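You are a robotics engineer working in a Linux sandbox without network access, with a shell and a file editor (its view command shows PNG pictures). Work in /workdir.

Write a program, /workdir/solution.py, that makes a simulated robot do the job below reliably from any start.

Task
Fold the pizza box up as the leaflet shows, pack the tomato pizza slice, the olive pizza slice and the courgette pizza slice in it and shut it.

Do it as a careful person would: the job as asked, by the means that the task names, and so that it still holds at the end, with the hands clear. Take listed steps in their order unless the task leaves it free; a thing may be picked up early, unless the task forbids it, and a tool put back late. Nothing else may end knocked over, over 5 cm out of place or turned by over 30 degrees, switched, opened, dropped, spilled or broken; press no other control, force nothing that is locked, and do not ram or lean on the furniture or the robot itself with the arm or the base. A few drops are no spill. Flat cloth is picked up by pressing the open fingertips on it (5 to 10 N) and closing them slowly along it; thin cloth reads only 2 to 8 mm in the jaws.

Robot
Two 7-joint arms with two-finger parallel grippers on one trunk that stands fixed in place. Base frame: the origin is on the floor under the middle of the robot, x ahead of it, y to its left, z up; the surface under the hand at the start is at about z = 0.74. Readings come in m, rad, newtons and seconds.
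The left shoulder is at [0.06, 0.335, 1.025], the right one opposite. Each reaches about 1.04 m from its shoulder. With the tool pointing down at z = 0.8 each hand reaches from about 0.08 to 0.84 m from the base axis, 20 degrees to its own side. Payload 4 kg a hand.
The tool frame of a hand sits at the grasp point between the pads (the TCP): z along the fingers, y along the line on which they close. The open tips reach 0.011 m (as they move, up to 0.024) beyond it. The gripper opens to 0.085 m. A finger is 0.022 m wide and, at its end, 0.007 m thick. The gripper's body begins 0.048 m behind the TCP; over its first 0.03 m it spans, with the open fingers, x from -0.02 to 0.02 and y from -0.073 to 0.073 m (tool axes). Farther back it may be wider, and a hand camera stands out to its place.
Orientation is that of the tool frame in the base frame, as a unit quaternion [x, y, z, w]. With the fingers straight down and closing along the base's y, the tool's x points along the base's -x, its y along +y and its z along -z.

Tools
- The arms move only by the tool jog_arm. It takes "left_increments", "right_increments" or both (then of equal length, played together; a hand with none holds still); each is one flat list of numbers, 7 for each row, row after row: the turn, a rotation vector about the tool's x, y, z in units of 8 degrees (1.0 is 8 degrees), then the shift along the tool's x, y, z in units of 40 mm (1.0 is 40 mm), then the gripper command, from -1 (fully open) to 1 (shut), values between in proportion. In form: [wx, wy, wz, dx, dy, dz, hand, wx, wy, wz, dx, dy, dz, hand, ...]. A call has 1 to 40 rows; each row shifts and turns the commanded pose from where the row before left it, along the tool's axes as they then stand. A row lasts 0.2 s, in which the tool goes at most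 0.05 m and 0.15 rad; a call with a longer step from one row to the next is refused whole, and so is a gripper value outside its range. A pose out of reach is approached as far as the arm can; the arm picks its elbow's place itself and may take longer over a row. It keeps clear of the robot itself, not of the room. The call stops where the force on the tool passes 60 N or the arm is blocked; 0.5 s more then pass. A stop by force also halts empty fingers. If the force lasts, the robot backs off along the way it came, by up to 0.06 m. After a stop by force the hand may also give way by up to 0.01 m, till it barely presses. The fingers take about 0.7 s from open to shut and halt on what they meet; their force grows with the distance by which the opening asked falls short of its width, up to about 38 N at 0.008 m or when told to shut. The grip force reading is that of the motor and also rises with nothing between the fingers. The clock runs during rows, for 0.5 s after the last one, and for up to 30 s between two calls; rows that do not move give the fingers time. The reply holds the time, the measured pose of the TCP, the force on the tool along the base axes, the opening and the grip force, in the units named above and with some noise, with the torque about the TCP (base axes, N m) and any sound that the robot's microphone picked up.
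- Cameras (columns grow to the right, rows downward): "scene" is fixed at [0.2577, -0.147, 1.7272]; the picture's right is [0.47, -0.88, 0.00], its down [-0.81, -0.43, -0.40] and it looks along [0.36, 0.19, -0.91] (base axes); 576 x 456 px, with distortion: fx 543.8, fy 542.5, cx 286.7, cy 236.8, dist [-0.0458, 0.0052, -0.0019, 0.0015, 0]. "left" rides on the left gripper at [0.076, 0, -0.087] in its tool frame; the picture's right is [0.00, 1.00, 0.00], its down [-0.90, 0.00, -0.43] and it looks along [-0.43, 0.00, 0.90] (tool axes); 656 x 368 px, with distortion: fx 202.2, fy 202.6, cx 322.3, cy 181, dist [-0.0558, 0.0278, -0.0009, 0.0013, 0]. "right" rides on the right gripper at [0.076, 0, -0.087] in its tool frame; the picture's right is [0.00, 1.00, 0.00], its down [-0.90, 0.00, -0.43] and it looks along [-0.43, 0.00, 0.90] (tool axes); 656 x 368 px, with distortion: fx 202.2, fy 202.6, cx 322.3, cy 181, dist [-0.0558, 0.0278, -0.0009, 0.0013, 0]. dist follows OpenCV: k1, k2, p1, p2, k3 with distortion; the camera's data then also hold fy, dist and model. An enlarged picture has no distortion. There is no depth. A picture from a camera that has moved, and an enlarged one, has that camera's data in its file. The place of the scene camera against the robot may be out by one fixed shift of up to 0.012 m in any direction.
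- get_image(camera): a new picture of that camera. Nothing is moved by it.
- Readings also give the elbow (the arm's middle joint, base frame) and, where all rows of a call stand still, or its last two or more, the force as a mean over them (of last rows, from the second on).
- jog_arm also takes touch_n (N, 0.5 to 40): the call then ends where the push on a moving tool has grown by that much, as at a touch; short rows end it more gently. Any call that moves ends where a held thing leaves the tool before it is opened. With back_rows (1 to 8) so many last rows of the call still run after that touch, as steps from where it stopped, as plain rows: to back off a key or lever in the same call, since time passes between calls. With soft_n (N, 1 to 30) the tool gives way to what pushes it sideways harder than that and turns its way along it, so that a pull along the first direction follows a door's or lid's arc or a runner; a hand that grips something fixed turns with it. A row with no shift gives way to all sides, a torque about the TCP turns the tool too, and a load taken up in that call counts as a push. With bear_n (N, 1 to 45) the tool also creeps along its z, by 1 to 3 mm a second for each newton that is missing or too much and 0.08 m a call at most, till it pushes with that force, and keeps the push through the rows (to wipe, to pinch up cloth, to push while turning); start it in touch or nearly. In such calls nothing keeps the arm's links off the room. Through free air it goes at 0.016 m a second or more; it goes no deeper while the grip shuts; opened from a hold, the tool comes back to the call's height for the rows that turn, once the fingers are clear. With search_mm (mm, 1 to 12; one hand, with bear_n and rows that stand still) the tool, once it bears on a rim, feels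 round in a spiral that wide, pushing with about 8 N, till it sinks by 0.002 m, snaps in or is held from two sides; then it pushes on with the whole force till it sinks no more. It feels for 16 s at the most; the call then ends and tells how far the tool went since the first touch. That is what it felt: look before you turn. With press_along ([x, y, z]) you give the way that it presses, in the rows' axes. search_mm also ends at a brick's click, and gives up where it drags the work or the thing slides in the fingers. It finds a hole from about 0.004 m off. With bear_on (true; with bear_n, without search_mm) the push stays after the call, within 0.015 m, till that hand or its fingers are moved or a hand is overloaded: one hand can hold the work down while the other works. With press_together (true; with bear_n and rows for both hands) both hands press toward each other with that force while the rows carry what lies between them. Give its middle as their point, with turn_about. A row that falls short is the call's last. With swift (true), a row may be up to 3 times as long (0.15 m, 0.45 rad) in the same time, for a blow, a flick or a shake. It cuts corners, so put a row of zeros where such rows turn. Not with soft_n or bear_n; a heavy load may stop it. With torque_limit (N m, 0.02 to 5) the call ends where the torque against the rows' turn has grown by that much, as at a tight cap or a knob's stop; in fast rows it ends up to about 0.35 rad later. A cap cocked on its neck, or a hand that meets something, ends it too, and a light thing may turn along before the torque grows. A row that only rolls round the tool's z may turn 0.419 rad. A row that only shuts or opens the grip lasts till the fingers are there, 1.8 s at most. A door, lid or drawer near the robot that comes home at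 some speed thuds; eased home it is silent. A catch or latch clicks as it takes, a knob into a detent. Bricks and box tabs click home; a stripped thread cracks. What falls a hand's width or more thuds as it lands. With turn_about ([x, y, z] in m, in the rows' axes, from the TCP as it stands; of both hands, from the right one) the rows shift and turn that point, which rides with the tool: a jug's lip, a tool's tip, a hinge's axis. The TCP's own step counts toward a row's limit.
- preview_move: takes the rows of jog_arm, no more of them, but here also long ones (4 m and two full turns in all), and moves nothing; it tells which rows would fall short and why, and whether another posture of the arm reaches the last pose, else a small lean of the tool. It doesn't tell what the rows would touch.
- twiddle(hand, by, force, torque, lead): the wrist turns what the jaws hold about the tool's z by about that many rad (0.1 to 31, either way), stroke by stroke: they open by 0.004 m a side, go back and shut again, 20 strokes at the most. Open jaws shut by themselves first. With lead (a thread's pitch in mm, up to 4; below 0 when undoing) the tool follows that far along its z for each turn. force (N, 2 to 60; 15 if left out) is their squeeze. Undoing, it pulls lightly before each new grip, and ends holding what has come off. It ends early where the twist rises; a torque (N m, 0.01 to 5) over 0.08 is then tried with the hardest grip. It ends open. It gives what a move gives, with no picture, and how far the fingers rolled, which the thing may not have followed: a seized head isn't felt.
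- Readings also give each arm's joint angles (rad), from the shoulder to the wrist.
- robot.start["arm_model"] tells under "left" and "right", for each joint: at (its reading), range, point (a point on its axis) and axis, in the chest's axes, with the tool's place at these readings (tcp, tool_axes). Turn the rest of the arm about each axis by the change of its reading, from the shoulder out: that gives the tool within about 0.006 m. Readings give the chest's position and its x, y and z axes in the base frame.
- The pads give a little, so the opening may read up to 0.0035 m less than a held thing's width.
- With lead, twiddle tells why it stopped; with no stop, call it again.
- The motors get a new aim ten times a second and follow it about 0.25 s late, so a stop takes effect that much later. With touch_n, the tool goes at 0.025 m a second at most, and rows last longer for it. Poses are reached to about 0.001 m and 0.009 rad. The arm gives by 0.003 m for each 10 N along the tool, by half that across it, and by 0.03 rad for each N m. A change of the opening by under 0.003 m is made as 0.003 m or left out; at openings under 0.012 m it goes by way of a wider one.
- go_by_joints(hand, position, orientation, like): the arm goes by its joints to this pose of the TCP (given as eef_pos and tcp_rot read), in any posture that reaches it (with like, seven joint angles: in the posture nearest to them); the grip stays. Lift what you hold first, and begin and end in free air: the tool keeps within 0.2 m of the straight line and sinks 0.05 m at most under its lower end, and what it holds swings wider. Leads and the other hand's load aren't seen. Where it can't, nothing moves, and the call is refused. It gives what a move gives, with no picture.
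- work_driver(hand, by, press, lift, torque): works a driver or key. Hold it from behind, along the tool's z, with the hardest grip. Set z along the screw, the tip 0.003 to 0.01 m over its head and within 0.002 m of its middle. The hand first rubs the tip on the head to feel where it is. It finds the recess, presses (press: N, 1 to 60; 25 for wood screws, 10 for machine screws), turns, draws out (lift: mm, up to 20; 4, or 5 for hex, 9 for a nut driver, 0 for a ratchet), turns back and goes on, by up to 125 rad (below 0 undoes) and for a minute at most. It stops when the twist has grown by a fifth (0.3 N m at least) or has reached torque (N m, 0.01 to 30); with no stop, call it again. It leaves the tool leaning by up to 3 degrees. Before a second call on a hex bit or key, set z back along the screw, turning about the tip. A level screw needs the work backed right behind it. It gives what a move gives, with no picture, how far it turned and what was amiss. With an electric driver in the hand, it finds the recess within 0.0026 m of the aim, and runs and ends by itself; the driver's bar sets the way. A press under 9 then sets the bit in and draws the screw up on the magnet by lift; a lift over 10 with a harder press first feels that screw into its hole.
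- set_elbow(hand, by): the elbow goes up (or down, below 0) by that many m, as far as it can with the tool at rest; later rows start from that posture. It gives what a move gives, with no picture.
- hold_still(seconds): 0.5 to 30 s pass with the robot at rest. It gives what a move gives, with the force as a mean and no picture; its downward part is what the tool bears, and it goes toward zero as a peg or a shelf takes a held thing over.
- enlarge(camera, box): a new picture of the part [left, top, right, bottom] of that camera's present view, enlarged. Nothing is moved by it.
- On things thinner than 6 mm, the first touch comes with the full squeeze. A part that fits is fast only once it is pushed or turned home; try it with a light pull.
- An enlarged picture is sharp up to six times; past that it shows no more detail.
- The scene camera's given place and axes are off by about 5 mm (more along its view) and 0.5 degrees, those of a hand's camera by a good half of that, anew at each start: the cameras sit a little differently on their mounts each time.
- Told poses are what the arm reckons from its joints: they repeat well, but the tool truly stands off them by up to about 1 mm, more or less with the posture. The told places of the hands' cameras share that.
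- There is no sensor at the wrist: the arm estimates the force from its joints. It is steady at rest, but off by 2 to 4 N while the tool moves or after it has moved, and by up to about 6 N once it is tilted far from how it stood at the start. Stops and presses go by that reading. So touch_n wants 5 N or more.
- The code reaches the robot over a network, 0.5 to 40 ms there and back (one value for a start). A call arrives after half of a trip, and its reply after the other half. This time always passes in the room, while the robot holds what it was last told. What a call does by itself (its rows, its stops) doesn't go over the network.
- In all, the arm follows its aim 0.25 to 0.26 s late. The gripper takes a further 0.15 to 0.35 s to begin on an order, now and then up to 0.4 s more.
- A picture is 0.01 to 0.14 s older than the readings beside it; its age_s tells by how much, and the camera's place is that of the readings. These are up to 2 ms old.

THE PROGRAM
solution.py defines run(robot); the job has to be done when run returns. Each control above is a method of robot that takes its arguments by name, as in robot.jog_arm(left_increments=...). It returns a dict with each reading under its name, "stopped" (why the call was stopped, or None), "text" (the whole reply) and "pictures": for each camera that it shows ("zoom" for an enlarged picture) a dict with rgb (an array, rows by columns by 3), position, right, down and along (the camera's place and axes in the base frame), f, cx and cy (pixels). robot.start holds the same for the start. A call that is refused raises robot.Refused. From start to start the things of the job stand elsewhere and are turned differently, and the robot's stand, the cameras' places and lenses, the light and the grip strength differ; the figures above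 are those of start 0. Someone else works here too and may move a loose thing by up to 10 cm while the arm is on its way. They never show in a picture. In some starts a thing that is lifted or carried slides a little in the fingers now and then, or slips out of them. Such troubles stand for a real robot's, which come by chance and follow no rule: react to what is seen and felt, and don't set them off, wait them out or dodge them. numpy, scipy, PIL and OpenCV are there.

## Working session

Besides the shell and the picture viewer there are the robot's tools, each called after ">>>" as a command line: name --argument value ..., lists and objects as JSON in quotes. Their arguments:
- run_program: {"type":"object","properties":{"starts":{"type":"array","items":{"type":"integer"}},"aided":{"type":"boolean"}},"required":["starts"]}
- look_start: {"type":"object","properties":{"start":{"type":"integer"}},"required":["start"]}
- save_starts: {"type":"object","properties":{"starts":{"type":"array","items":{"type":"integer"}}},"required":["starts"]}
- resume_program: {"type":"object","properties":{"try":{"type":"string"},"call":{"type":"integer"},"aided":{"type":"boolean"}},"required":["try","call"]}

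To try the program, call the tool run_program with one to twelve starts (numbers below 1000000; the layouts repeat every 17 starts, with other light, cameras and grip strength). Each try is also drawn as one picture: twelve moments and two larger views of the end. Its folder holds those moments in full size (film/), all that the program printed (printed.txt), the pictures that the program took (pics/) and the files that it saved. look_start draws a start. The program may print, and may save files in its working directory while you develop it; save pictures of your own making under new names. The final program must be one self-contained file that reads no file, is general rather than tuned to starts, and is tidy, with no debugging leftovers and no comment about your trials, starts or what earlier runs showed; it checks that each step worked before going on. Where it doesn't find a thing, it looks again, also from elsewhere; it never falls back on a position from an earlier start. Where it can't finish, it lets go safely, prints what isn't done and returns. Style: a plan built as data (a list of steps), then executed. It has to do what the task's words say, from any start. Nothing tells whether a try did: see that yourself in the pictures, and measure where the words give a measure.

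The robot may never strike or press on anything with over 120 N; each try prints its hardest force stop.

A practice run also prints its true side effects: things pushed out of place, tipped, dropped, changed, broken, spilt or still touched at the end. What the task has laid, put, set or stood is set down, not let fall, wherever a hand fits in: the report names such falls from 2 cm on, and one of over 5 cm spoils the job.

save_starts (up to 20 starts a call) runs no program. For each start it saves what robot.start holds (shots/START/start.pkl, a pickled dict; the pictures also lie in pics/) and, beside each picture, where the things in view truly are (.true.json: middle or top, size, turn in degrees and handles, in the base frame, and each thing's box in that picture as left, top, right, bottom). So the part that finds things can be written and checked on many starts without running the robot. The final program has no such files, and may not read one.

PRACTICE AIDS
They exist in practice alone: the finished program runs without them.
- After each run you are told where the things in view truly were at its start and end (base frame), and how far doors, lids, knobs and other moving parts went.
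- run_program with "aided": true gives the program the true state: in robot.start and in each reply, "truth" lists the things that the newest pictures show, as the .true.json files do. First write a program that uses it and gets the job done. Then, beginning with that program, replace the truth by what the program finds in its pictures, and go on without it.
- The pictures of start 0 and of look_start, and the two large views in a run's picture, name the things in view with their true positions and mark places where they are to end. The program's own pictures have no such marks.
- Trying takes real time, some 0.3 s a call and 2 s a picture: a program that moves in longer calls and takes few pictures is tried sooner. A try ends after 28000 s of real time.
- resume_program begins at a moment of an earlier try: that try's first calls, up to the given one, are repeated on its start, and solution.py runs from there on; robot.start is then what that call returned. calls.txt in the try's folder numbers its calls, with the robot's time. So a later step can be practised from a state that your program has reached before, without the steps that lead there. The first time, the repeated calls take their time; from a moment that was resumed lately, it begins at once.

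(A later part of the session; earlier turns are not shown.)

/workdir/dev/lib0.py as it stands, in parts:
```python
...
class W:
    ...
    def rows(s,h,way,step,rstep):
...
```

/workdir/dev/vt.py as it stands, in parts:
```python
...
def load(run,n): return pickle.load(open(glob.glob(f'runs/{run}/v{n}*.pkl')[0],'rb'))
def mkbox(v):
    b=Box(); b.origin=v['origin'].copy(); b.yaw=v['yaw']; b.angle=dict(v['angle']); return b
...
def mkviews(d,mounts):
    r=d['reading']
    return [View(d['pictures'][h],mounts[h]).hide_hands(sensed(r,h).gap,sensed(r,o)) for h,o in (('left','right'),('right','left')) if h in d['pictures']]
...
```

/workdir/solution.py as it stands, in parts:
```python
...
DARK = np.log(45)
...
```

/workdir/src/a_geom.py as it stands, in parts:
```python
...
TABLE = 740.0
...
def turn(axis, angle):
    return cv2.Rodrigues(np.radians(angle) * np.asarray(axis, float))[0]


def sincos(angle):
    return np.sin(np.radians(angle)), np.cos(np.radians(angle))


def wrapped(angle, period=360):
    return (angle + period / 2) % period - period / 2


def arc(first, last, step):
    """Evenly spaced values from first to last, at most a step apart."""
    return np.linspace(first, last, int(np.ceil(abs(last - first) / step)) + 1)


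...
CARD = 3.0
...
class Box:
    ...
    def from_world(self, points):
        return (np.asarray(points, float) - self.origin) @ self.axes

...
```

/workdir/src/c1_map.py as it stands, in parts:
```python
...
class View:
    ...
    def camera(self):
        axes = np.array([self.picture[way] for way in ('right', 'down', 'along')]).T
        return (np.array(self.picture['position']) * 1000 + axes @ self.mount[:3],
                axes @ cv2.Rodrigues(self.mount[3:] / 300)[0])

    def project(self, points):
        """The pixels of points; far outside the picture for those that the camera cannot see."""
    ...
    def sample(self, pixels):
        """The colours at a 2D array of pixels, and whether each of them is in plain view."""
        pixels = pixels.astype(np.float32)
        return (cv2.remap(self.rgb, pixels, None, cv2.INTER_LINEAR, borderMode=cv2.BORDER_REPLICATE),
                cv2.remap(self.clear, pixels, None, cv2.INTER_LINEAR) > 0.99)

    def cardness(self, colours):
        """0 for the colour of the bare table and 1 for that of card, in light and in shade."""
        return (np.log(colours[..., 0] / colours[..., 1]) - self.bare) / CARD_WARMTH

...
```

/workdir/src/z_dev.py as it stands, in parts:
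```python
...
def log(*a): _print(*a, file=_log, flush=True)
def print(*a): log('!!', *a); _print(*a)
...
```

View /tmp/a.png

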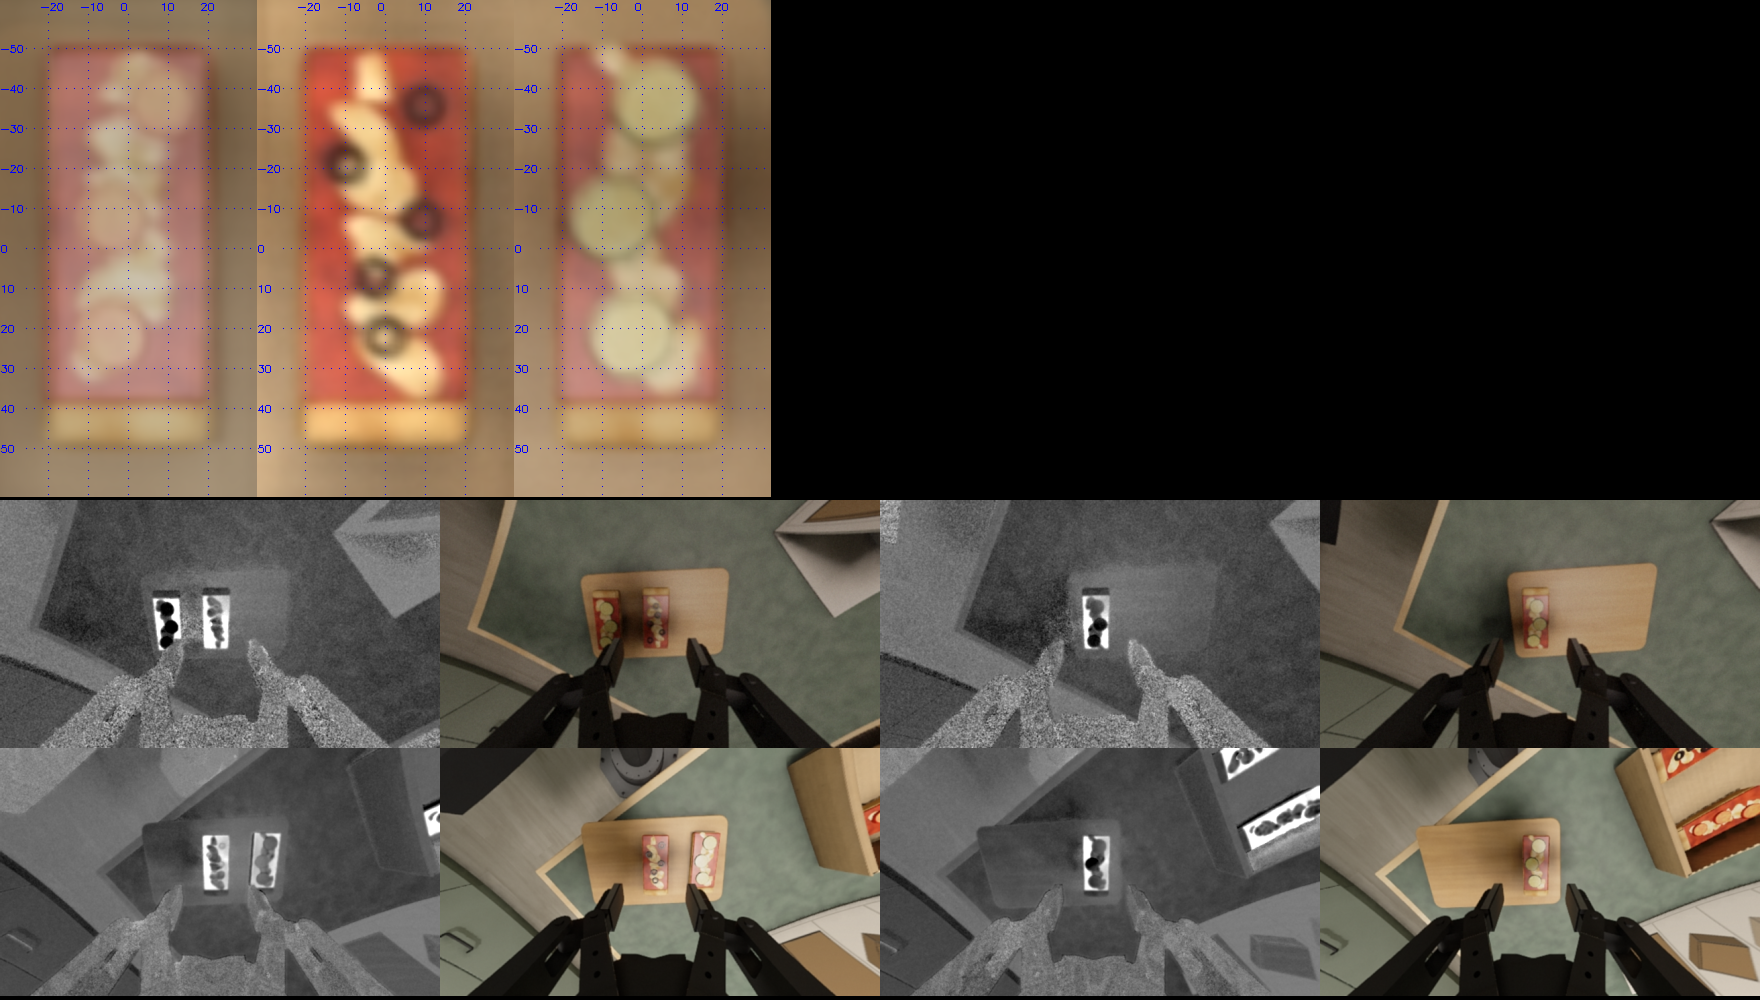

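```bash
cd /workdir; cat > src/c3_slices.py <<'E'
# ---------------------------------------------------------------- finding the slices

SAUCE_HALF = np.array([44.0, 20.5])
SAUCE_HEIGHT = 12
CRUST_LENGTH = 12
BOARD_HEIGHT = 12
# Places on a slice, along it (toward the crust) and across it, from its middle.
DISCS = [(-37, 6), (-7, -5), (22, -3)]
CHEESE = [(-25, 0), (-20, 2), (8, 3)]
OLIVES = [(-36, 10), (-21.5, -10), (-7, 9.5), (7.5, -2.5), (22, 0)]


class Slice(NamedTuple):
    """A slice as seen: the middle of its underside, the way to its crust, and how like each kind it is."""
    centre: np.ndarray
    yaw: float
    likeness: dict


def level_grid(centre, yaw, half, cell):
    """Points on a level rectangle, and their offsets along and across it."""
    along, across = (int(size / cell) for size in half)
    offsets = cell * np.dstack(np.mgrid[-along:along + 1, -across:across + 1])
    return centre + offsets @ turn(Z, yaw).T[:2], offsets


def redness(colours):
    """High on tomato sauce, even where it glares, and much the same on card, wood and table."""
    red, green, blue = np.moveaxis(np.log(colours + 12), -1, 0)
    return red + blue - 2 * green


def match_sauce(view, centre, half, cell, yaws):
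    """How well the sauce's red rectangle fits at each point round a centre, at which yaw, and the points."""
    points, _ = level_grid(centre, 0, (half, half), cell)
    colours, clear = view.sample(view.project(points))
    plain = np.median(redness(view.rgb[view.rgb[..., 1] > DARK][::15]))
    sauce = np.clip((redness(colours) - plain - 0.09) / 0.18, 0, 1) * (clear & (colours[..., 0] > DARK))
    _, offsets = level_grid(0, 0, (58, 58), cell)
    scores = []
    for yaw in yaws:
        outside = (np.abs(offsets @ turn(Z, yaw)[:2, :2]) - SAUCE_HALF).max(2)
        inner = np.clip(-outside / cell, 0, 1) * np.where(outside > -6, 1, 0.1)
        outer = np.clip(outside / cell, 0, 1) * (outside < 7)
        kernel = inner / inner.sum() - outer / outer.sum()
        scores.append(cv2.filter2D(np.float32(sauce), -1, kernel, borderType=cv2.BORDER_CONSTANT))
    return np.max(scores, 0), np.asarray(yaws)[np.argmax(scores, 0)], points


def floor_under(view, box, sauce, yaw):
    """The height of what a slice lies on: the box's base, the board or the table."""
    if (np.abs(box.from_world(sauce)[:2]) < 90).all():
        return CARD
    points, offsets = level_grid(sauce - Z * SAUCE_HEIGHT, yaw, (40, 32), 2)
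    colours, clear = view.sample(view.project(points))
    beside = view.cardness(colours)[(np.abs(offsets[..., 1]) > 26) & clear]
    return BOARD_HEIGHT if (beside > 0.6).sum() >= 0.4 * len(beside) else 0


def examine(view, box, sauce, yaw):
    """The slice whose sauce was roughly found at a point."""
    position, top = view.camera()[0], TABLE + floor_under(view, box, sauce, yaw) + SAUCE_HEIGHT
    sauce = position + (sauce - position) * (position[2] - top) / (position[2] - sauce[2])
    scores, yaws, points = match_sauce(view, sauce, 66, 1, yaw + arc(-7.5, 7.5, 1.5))
    best = np.unravel_index(scores.argmax(), scores.shape)
    sauce, yaw = points[best], yaws[best]

    def round_about(places, radius, way):
        """The logarithm of the mean colour on a circle round each of some places on the slice."""
        circle = radius * np.array(sincos(np.arange(0, 360, 30))).T
        offsets = np.array(places)[:, None] + circle + (CRUST_LENGTH / 2, 0)
        return np.log(view.sample(view.project(sauce + offsets @ turn(Z, way).T[:2]))[0].mean(1))

    def crust(way):
        end, beside = round_about([(44, -10), (44, 0), (44, 10)], 2, way), round_about([(48, -28), (48, 28)], 2, way)
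        return (end.mean(0) - beside.mean(0)) @ (0, 1, -1)

    SC.append(crust(yaw) - crust(yaw + 180))
    yaw = max((yaw, yaw + 180), key=crust)
    olive = (round_about(OLIVES, 8, yaw) - round_about(OLIVES, 3.5, yaw))[:, 0].mean()
    orange = (round_about(DISCS, 4, yaw) - round_about(CHEESE, 2, yaw)).mean(0) @ (1, -1, 0)
    likeness = {'tomato': orange - olive, 'olive': olive, 'courgette': -orange - olive}
    return Slice(sauce + turn(Z, yaw) @ (CRUST_LENGTH / 2, 0, -SAUCE_HEIGHT), yaw, likeness)


def find_slices(view, box):
    position, axes = view.camera()
    centre = np.r_[(position + axes[:, 2] * 60)[:2], TABLE + 20]
    scores, yaws, points = match_sauce(view, centre, 380, 2.5, range(0, 180, 6))
    slices = []
    while scores.max() > 0.33 and len(slices) < 3:
        best = np.unravel_index(scores.argmax(), scores.shape)
        SC.append(scores.max())
        slices.append(examine(view, box, points[best], yaws[best]))
        scores[(np.abs((points - points[best]) @ turn(Z, yaws[best]))[..., :2] < (80, 41)).all(2)] = 0
    SC.append(-scores.max())
    return slices
E
cat > /tmp/t6.py <<'E'
exec(open('/workdir/dev/vt.py').read())
SC=[]
for tag,d,mounts,box,things in pickle.load(open('dev/slice_data.pkl','rb')):
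    v=mkviews(d,mounts)[0]; SC.clear(); S=find_slices(v,mkbox(box)); o=''
    for s,sc,cr in zip(S,SC[::2],SC[1::2]):
        k=min(things,key=lambda k:np.linalg.norm(np.array(things[k]['centre'])*1000-s.centre)); t=things[k]; e=(s.centre+10*Z-np.array(t['centre'])*1000)@turn(Z,t['yaw'])
        o+=f" | {k[:3]} {sc:.2f} {e[0]:+.0f},{e[1]:+.0f},{e[2]:+.0f},{wrapped(s.yaw-t['yaw']):+.0f} k{abs(cr)*100:.0f} o{s.likeness['olive']*100:.0f} t{(s.likeness['tomato']+s.likeness['olive'])*100:.0f}"
    if S or -SC[-1]>.2: print(tag,f'rest {-SC[-1]:.2f}',o)
E
python3 /tmp/t6.py
```

```text
tart0/v302_slice rest 0.16  | tom 0.77 -0,-1,+0,-0 k15 o-4 t17 | cou 0.63 -12,+1,+0,+180 k14 o1 t4 | oli 0.63 +1,+1,+0,-0 k11 o46 t19
start0/v310_look rest 0.14  | oli 0.80 -0,+1,+0,-0 k4 o54 t17 | cou 0.59 -12,+2,+0,+180 k16 o0 t4 | oli 0.52 -5,-74,+0,-84 k7 o-4 t-8
tart0/v318_slice rest 0.15  | tom 0.73 -1,+0,+0,-0 k4 o-3 t17 | oli 0.70 +1,+1,+0,-0 k3 o45 t16 | cou 0.64 -12,+1,+0,-180 k13 o-0 t4
tart0/v322_slice rest 0.16  | tom 0.72 -1,-1,+0,-0 k6 o-2 t18 | oli 0.71 +1,+1,+0,-0 k3 o41 t16 | cou 0.64 -12,+1,+0,-180 k13 o-0 t4
start0/v331_look rest 0.14  | oli 0.81 +0,+1,+0,-0 k6 o50 t15 | cou 0.60 -12,+2,+0,-180 k15 o0 t4 | oli 0.50 -16,-75,+0,-84 k5 o-4 t-7
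tart0/v302_slice rest 0.16  | tom 0.75 -0,-1,+0,-0 k16 o-2 t18 | oli 0.63 +0,+1,+0,-0 k10 o44 t19 | cou 0.63 -13,+2,+0,+180 k19 o-2 t4
start0/v321_look rest 0.11  | tom 0.74 +1,+0,+0,-0 k7 o-2 t3
tart0/v328_slice rest 0.13  | oli 0.80 -0,-1,+0,-0 k11 o73 t20 | cou 0.48 +0,+0,+0,-0 k19 o-3 t-4
start0/v348_look rest 0.19  | oli 0.78 +0,+2,+0,+1 k16 o62 t12 | tom 0.74 +1,-0,+0,-0 k9 o-2 t3
start0/v358_look rest 0.14  | oli 0.75 -0,+1,+0,+0 k17 o71 t14 | tom 0.70 +1,-1,+0,+0 k16 o-2 t4
tart0/v365_slice rest 0.16  | cou 0.64 -0,-2,+0,-0 k3 o-5 t-10
start0/v384_look rest 0.13  | oli 0.73 -1,+1,+0,+0 k19 o69 t13 | cou 0.70 +1,-0,+0,-0 k10 o-3 t-6 | tom 0.70 +0,-1,+0,+0 k14 o-2 t4
start0/v390_look rest 0.29  | oli 0.40 -2,+4,+0,+179 k1 o-11 t7 | tom 0.36 +46,-2,+0,-3 k4 o-1 t3
art2/v005_survey rest 0.14  | tom 0.63 -16,-3,+0,-180 k8 o-2 t13 | cou 0.42 -15,-1,+0,-180 k2 o0 t12
tart2/v271_slice rest 0.15  | tom 0.72 -1,-1,+0,-1 k25 o-6 t24 | cou 0.61 -13,+1,+0,-180 k16 o-1 t4 | oli 0.58 +0,-0,+0,-1 k16 o65 t22
start2/v290_look rest 0.12  | tom 0.74 +1,-1,+0,+0 k8 o-3 t4
tart2/v297_slice rest 0.14  | oli 0.71 -0,-2,+0,-1 k14 o53 t11 | cou 0.47 +0,-0,+0,+0 k24 o-5 t-11
start2/v316_look rest 0.12  | tom 0.77 +1,-1,+0,+0 k10 o-3 t4 | oli 0.71 +1,+0,+0,-1 k17 o62 t21
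start2/v326_look rest 0.19  | tom 0.77 +1,-1,+0,-0 k19 o-2 t5 | oli 0.52 +1,-1,+0,-0 k28 o66 t14
tart2/v333_slice rest 0.16  | cou 0.57 -1,-1,+0,+0 k15 o-5 t-10
start2/v345_look rest 0.15  | cou 0.47 +1,-2,+0,+1 k16 o-4 t-12
tart2/v353_slice rest 0.16  | cou 0.59 -0,-2,+0,+1 k13 o-4 t-10
start2/v363_look rest 0.15  | cou 0.61 +1,-1,+0,-0 k17 o-1 t-12
tart2/v371_slice rest 0.15  | cou 0.60 +1,-1,+0,-0 k13 o-4 t-11
start2/v391_look rest 0.17  | tom 0.75 +1,-2,+0,-0 k16 o-2 t6 | cou 0.74 +1,-0,+0,+0 k16 o-3 t-8 | oli 0.58 +1,-0,+0,-0 k32 o66 t12
start2/v397_look rest 0.26  | oli 0.40 +47,+2,+0,+1 k8 o3 t12 | tom 0.36 +35,-5,+0,+174 k9 o-2 t7
art9/v005_survey rest 0.17  | tom 0.83 -10,-3,+0,+180 k7 o-3 t14 | oli 0.79 -10,-1,+0,+180 k9 o1 t18 | cou 0.63 -10,-0,+0,+180 k10 o-3 t4
start9/v275_look rest 0.25 
tart9/v282_slice rest 0.16  | tom 0.77 +1,+2,+0,-0 k13 o-2 t5 | cou 0.60 -10,+5,+0,+180 k8 o-1 t4 | oli 0.58 -0,+3,+0,+1 k8 o22 t4
start9/v301_look rest 0.25  | tom 0.64 -1,+1,+0,-0 k11 o-1 t5
tart9/v308_slice rest 0.20  | oli 0.73 +1,+2,+0,+1 k11 o36 t2 | cou 0.56 +0,+3,+0,-0 k7 o-2 t-3
start9/v327_look rest 0.23  | oli 0.83 -0,-1,+0,-2 k21 o62 t18 | tom 0.64 -1,+2,+0,-0 k10 o-1 t5
start9/v337_look rest 0.25  | oli 0.83 -1,+0,+0,+0 k21 o69 t20 | tom 0.69 -1,+2,+0,+0 k6 o-1 t6
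tart9/v344_slice rest 0.31  | tom 0.72 -5,+4,+0,+0 k10 o-6 t22 | cou 0.62 +2,+1,+0,-0 k13 o-1 t-7
start9/v363_look rest 0.13  | oli 0.80 -1,-0,+0,+2 k22 o71 t19 | cou 0.69 -0,+1,+0,-0 k20 o-2 t-3 | tom 0.67 -1,+2,+0,+0 k5 o-1 t6
start9/v369_look rest 0.16  | oli 0.58 -29,-2,+0,-178 k13 o-9 t9 | tom 0.48 -27,+3,+0,-180 k16 o-3 t9 | tom 0.39 -27,-24,+0,+174 k0 o1 t22
0 rest 0.17  | oli 0.80 -7,+1,+0,-179 k35 o-7 t11 | tom 0.74 -7,-1,+0,+180 k32 o-3 t12 | cou 0.48 -7,+2,+0,+180 k36 o-6 t3
2 rest 0.29  | oli 0.64 -12,-2,+0,+179 k2 o-2 t20 | cou 0.50 -1,-1,+0,+0 k10 o-2 t-2
3 rest 0.11  | oli 0.49 -11,-0,+0,-180 k1 o-2 t5 | cou 0.41 -10,+1,+0,+179 k7 o-2 t3 | tom 0.38 +0,-2,+0,-1 k1 o-1 t2
4 rest 0.11  | cou 0.45 -10,-0,+0,-180 k8 o-1 t1 | oli 0.44 -11,-2,+0,+180 k3 o-2 t4 | tom 0.42 -11,-3,+0,+180 k1 o-0 t1
5 rest 0.15  | tom 0.77 -13,-3,+0,+180 k14 o-3 t19 | cou 0.55 +0,+1,+0,+0 k11 o-3 t-3 | oli 0.46 +1,-1,+0,-0 k0 o29 t13
6 rest 0.16  | oli 0.71 -10,+1,+0,-180 k5 o-2 t10 | tom 0.70 -11,+1,+0,-180 k5 o-3 t14 | cou 0.53 -10,+0,+0,-179 k6 o-3 t2
7 rest 0.14  | oli 0.61 +4,+0,+0,-0 k15 o14 t8 | tom 0.59 +4,-2,+0,-0 k22 o-0 t0 | cou 0.57 -8,+3,+0,-180 k3 o-1 t5
8 rest 0.15  | tom 0.78 -12,-1,+0,+180 k3 o-3 t10 | oli 0.68 -10,+0,+0,+180 k6 o-2 t7 | cou 0.54 -11,+1,+0,+180 k3 o-2 t1
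9 rest 0.17  | tom 0.80 -1,-1,+0,-0 k18 o-2 t16 | oli 0.72 -0,-0,+0,+1 k10 o21 t9 | cou 0.58 -0,-1,+0,-0 k4 o-1 t-3
10 rest 0.16  | tom 0.80 +1,-2,+0,-0 k19 o-2 t12 | oli 0.74 +1,+1,+0,-0 k13 o20 t8 | cou 0.58 +2,+2,+0,+0 k1 o-1 t-4
11 rest 0.16  | tom 0.77 -3,-1,+0,-0 k7 o-3 t14 | oli 0.70 -2,-0,+0,-0 k11 o21 t8 | cou 0.60 -2,+1,+0,-0 k9 o-3 t-3
12 rest 0.14  | oli 0.74 +0,-0,+0,+0 k5 o18 t15 | tom 0.72 -0,-1,+0,+0 k4 o-3 t13 | cou 0.49 -11,+0,+0,+179 k1 o-3 t7
13 rest 0.14  | tom 0.81 -8,+1,+0,-180 k4 o-3 t12 | oli 0.77 +4,+1,+0,+0 k8 o18 t11 | cou 0.63 +3,+2,+0,+0 k9 o-2 t-4
14 rest 0.15  | oli 0.64 +2,-2,+0,+2 k10 o19 t7 | tom 0.61 +1,-1,+0,+0 k16 o-0 t4 | cou 0.53 -10,-2,+0,-180 k2 o-2 t4
15 rest 0.14  | tom 0.72 -14,-1,+0,+179 k0 o-1 t4 | cou 0.60 -13,+3,+0,+179 k3 o-3 t2 | oli 0.53 -13,-1,+0,-180 k1 o-1 t4
16 rest 0.14  | tom 0.77 -14,+1,+0,+180 k17 o-2 t8 | cou 0.57 -17,+2,+0,-180 k14 o-2 t2 | oli 0.46 -16,+1,+0,+180 k5 o-5 t11
```

```bash
cd /workdir; cat > /tmp/t8.py <<'E'
exec(open('/workdir/dev/vt.py').read())
SC=[]; rows=[]
for tag,d,mounts,box,things in pickle.load(open('dev/slice_data.pkl','rb')):
    v=mkviews(d,mounts)[0]; S=find_slices(v,mkbox(box)); pos=v.camera()[0]
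    for s in S:
        k=min(things,key=lambda k:np.linalg.norm(np.array(things[k]['centre'])*1000-s.centre)); t=things[k]
        sauce=s.centre-turn(Z,s.yaw)@(6,0,-12); e=(sauce-np.array(t['centre'])*1000)@turn(Z,t['yaw'])
        if abs(e[0]+6)>6 or abs(e[1])>6: continue
        yaw=s.yaw if abs(wrapped(s.yaw-t['yaw']))<90 else s.yaw+180
        def patch(a,b,w,h,way,z=0):
            g,_=level_grid(sauce+turn(Z,way)@(a+6,b,z),way,(w,h),1); return np.log(v.sample(v.project(g))[0].mean((0,1)))
        def cues(way):
            c=patch(45,0,2,14,way,6); b=patch(59,0,2,14,way,-6); R=np.array([1,-2,1])
            return np.array([-(c@R),(b-c)@R,(c-b)@(0,1,-1),c@(1,0,-1),(patch(-7,14,3,2,way)-patch(-7,-13,3,2,way))@R,(patch(-37,-14,4,2,way)-patch(-37,13,4,2,way))@R,(patch(36,0,1,14,way))@R])
        ray=(sauce-pos)@turn(Z,yaw); rows.append((k[:3],np.degrees(np.arctan2(ray[:2],-ray[2])),cues(yaw)-cues(yaw+180),tag))
for k in ('tom','oli','cou'):
  for lo,hi in ((0,25),(25,90)):
    A=np.array([r[2] for r in rows if r[0]==k and lo<=abs(r[1][0])<hi and (hi>50 or abs(r[1][1])<35)])*100
    print(k,lo,hi,len(A),'min',A.min(0).round(),'med',np.median(A,0).round(),'wrong',(A<0).sum(0))
E
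python3 /tmp/t8.py
```

```text
tom 0 25 28 min [ -8.   0.  -7. -21. -18. -22. -15.] med [10. 11. 12. 14.  7. 17.  7.] wrong [ 4  0  8  8  8 12 10]
tom 25 90 7 min [-13.  -8. -35. -51.  -5. -10.  -7.] med [-1. -5. -6.  9. 27.  8. 14.] wrong [4 4 7 3 1 3 1]
oli 0 25 29 min [ -2.  -1.  -8. -23. -66. -44. -23.] med [ 7. 10.  8.  6. -1. -3. -9.] wrong [ 2  1  9 11 15 18 29]
oli 25 90 7 min [ -5.  -8. -34. -56.  -3. -18. -15.] med [ 2.  3. -5. -7. 10. -4. -3.] wrong [3 2 5 4 1 6 6]
cou 0 25 25 min [ -7.  -3.  -9. -32.  39.  17.  -4.] med [ 7.  9.  4.  0. 94. 64. 10.] wrong [ 3  1  8 12  0  0  6]
cou 25 90 7 min [ -7.  -5. -26. -43.  77.  29. -14.] med [-1. -1. -3. 12. 89. 53. 12.] wrong [5 4 5 3 0 0 3]
```

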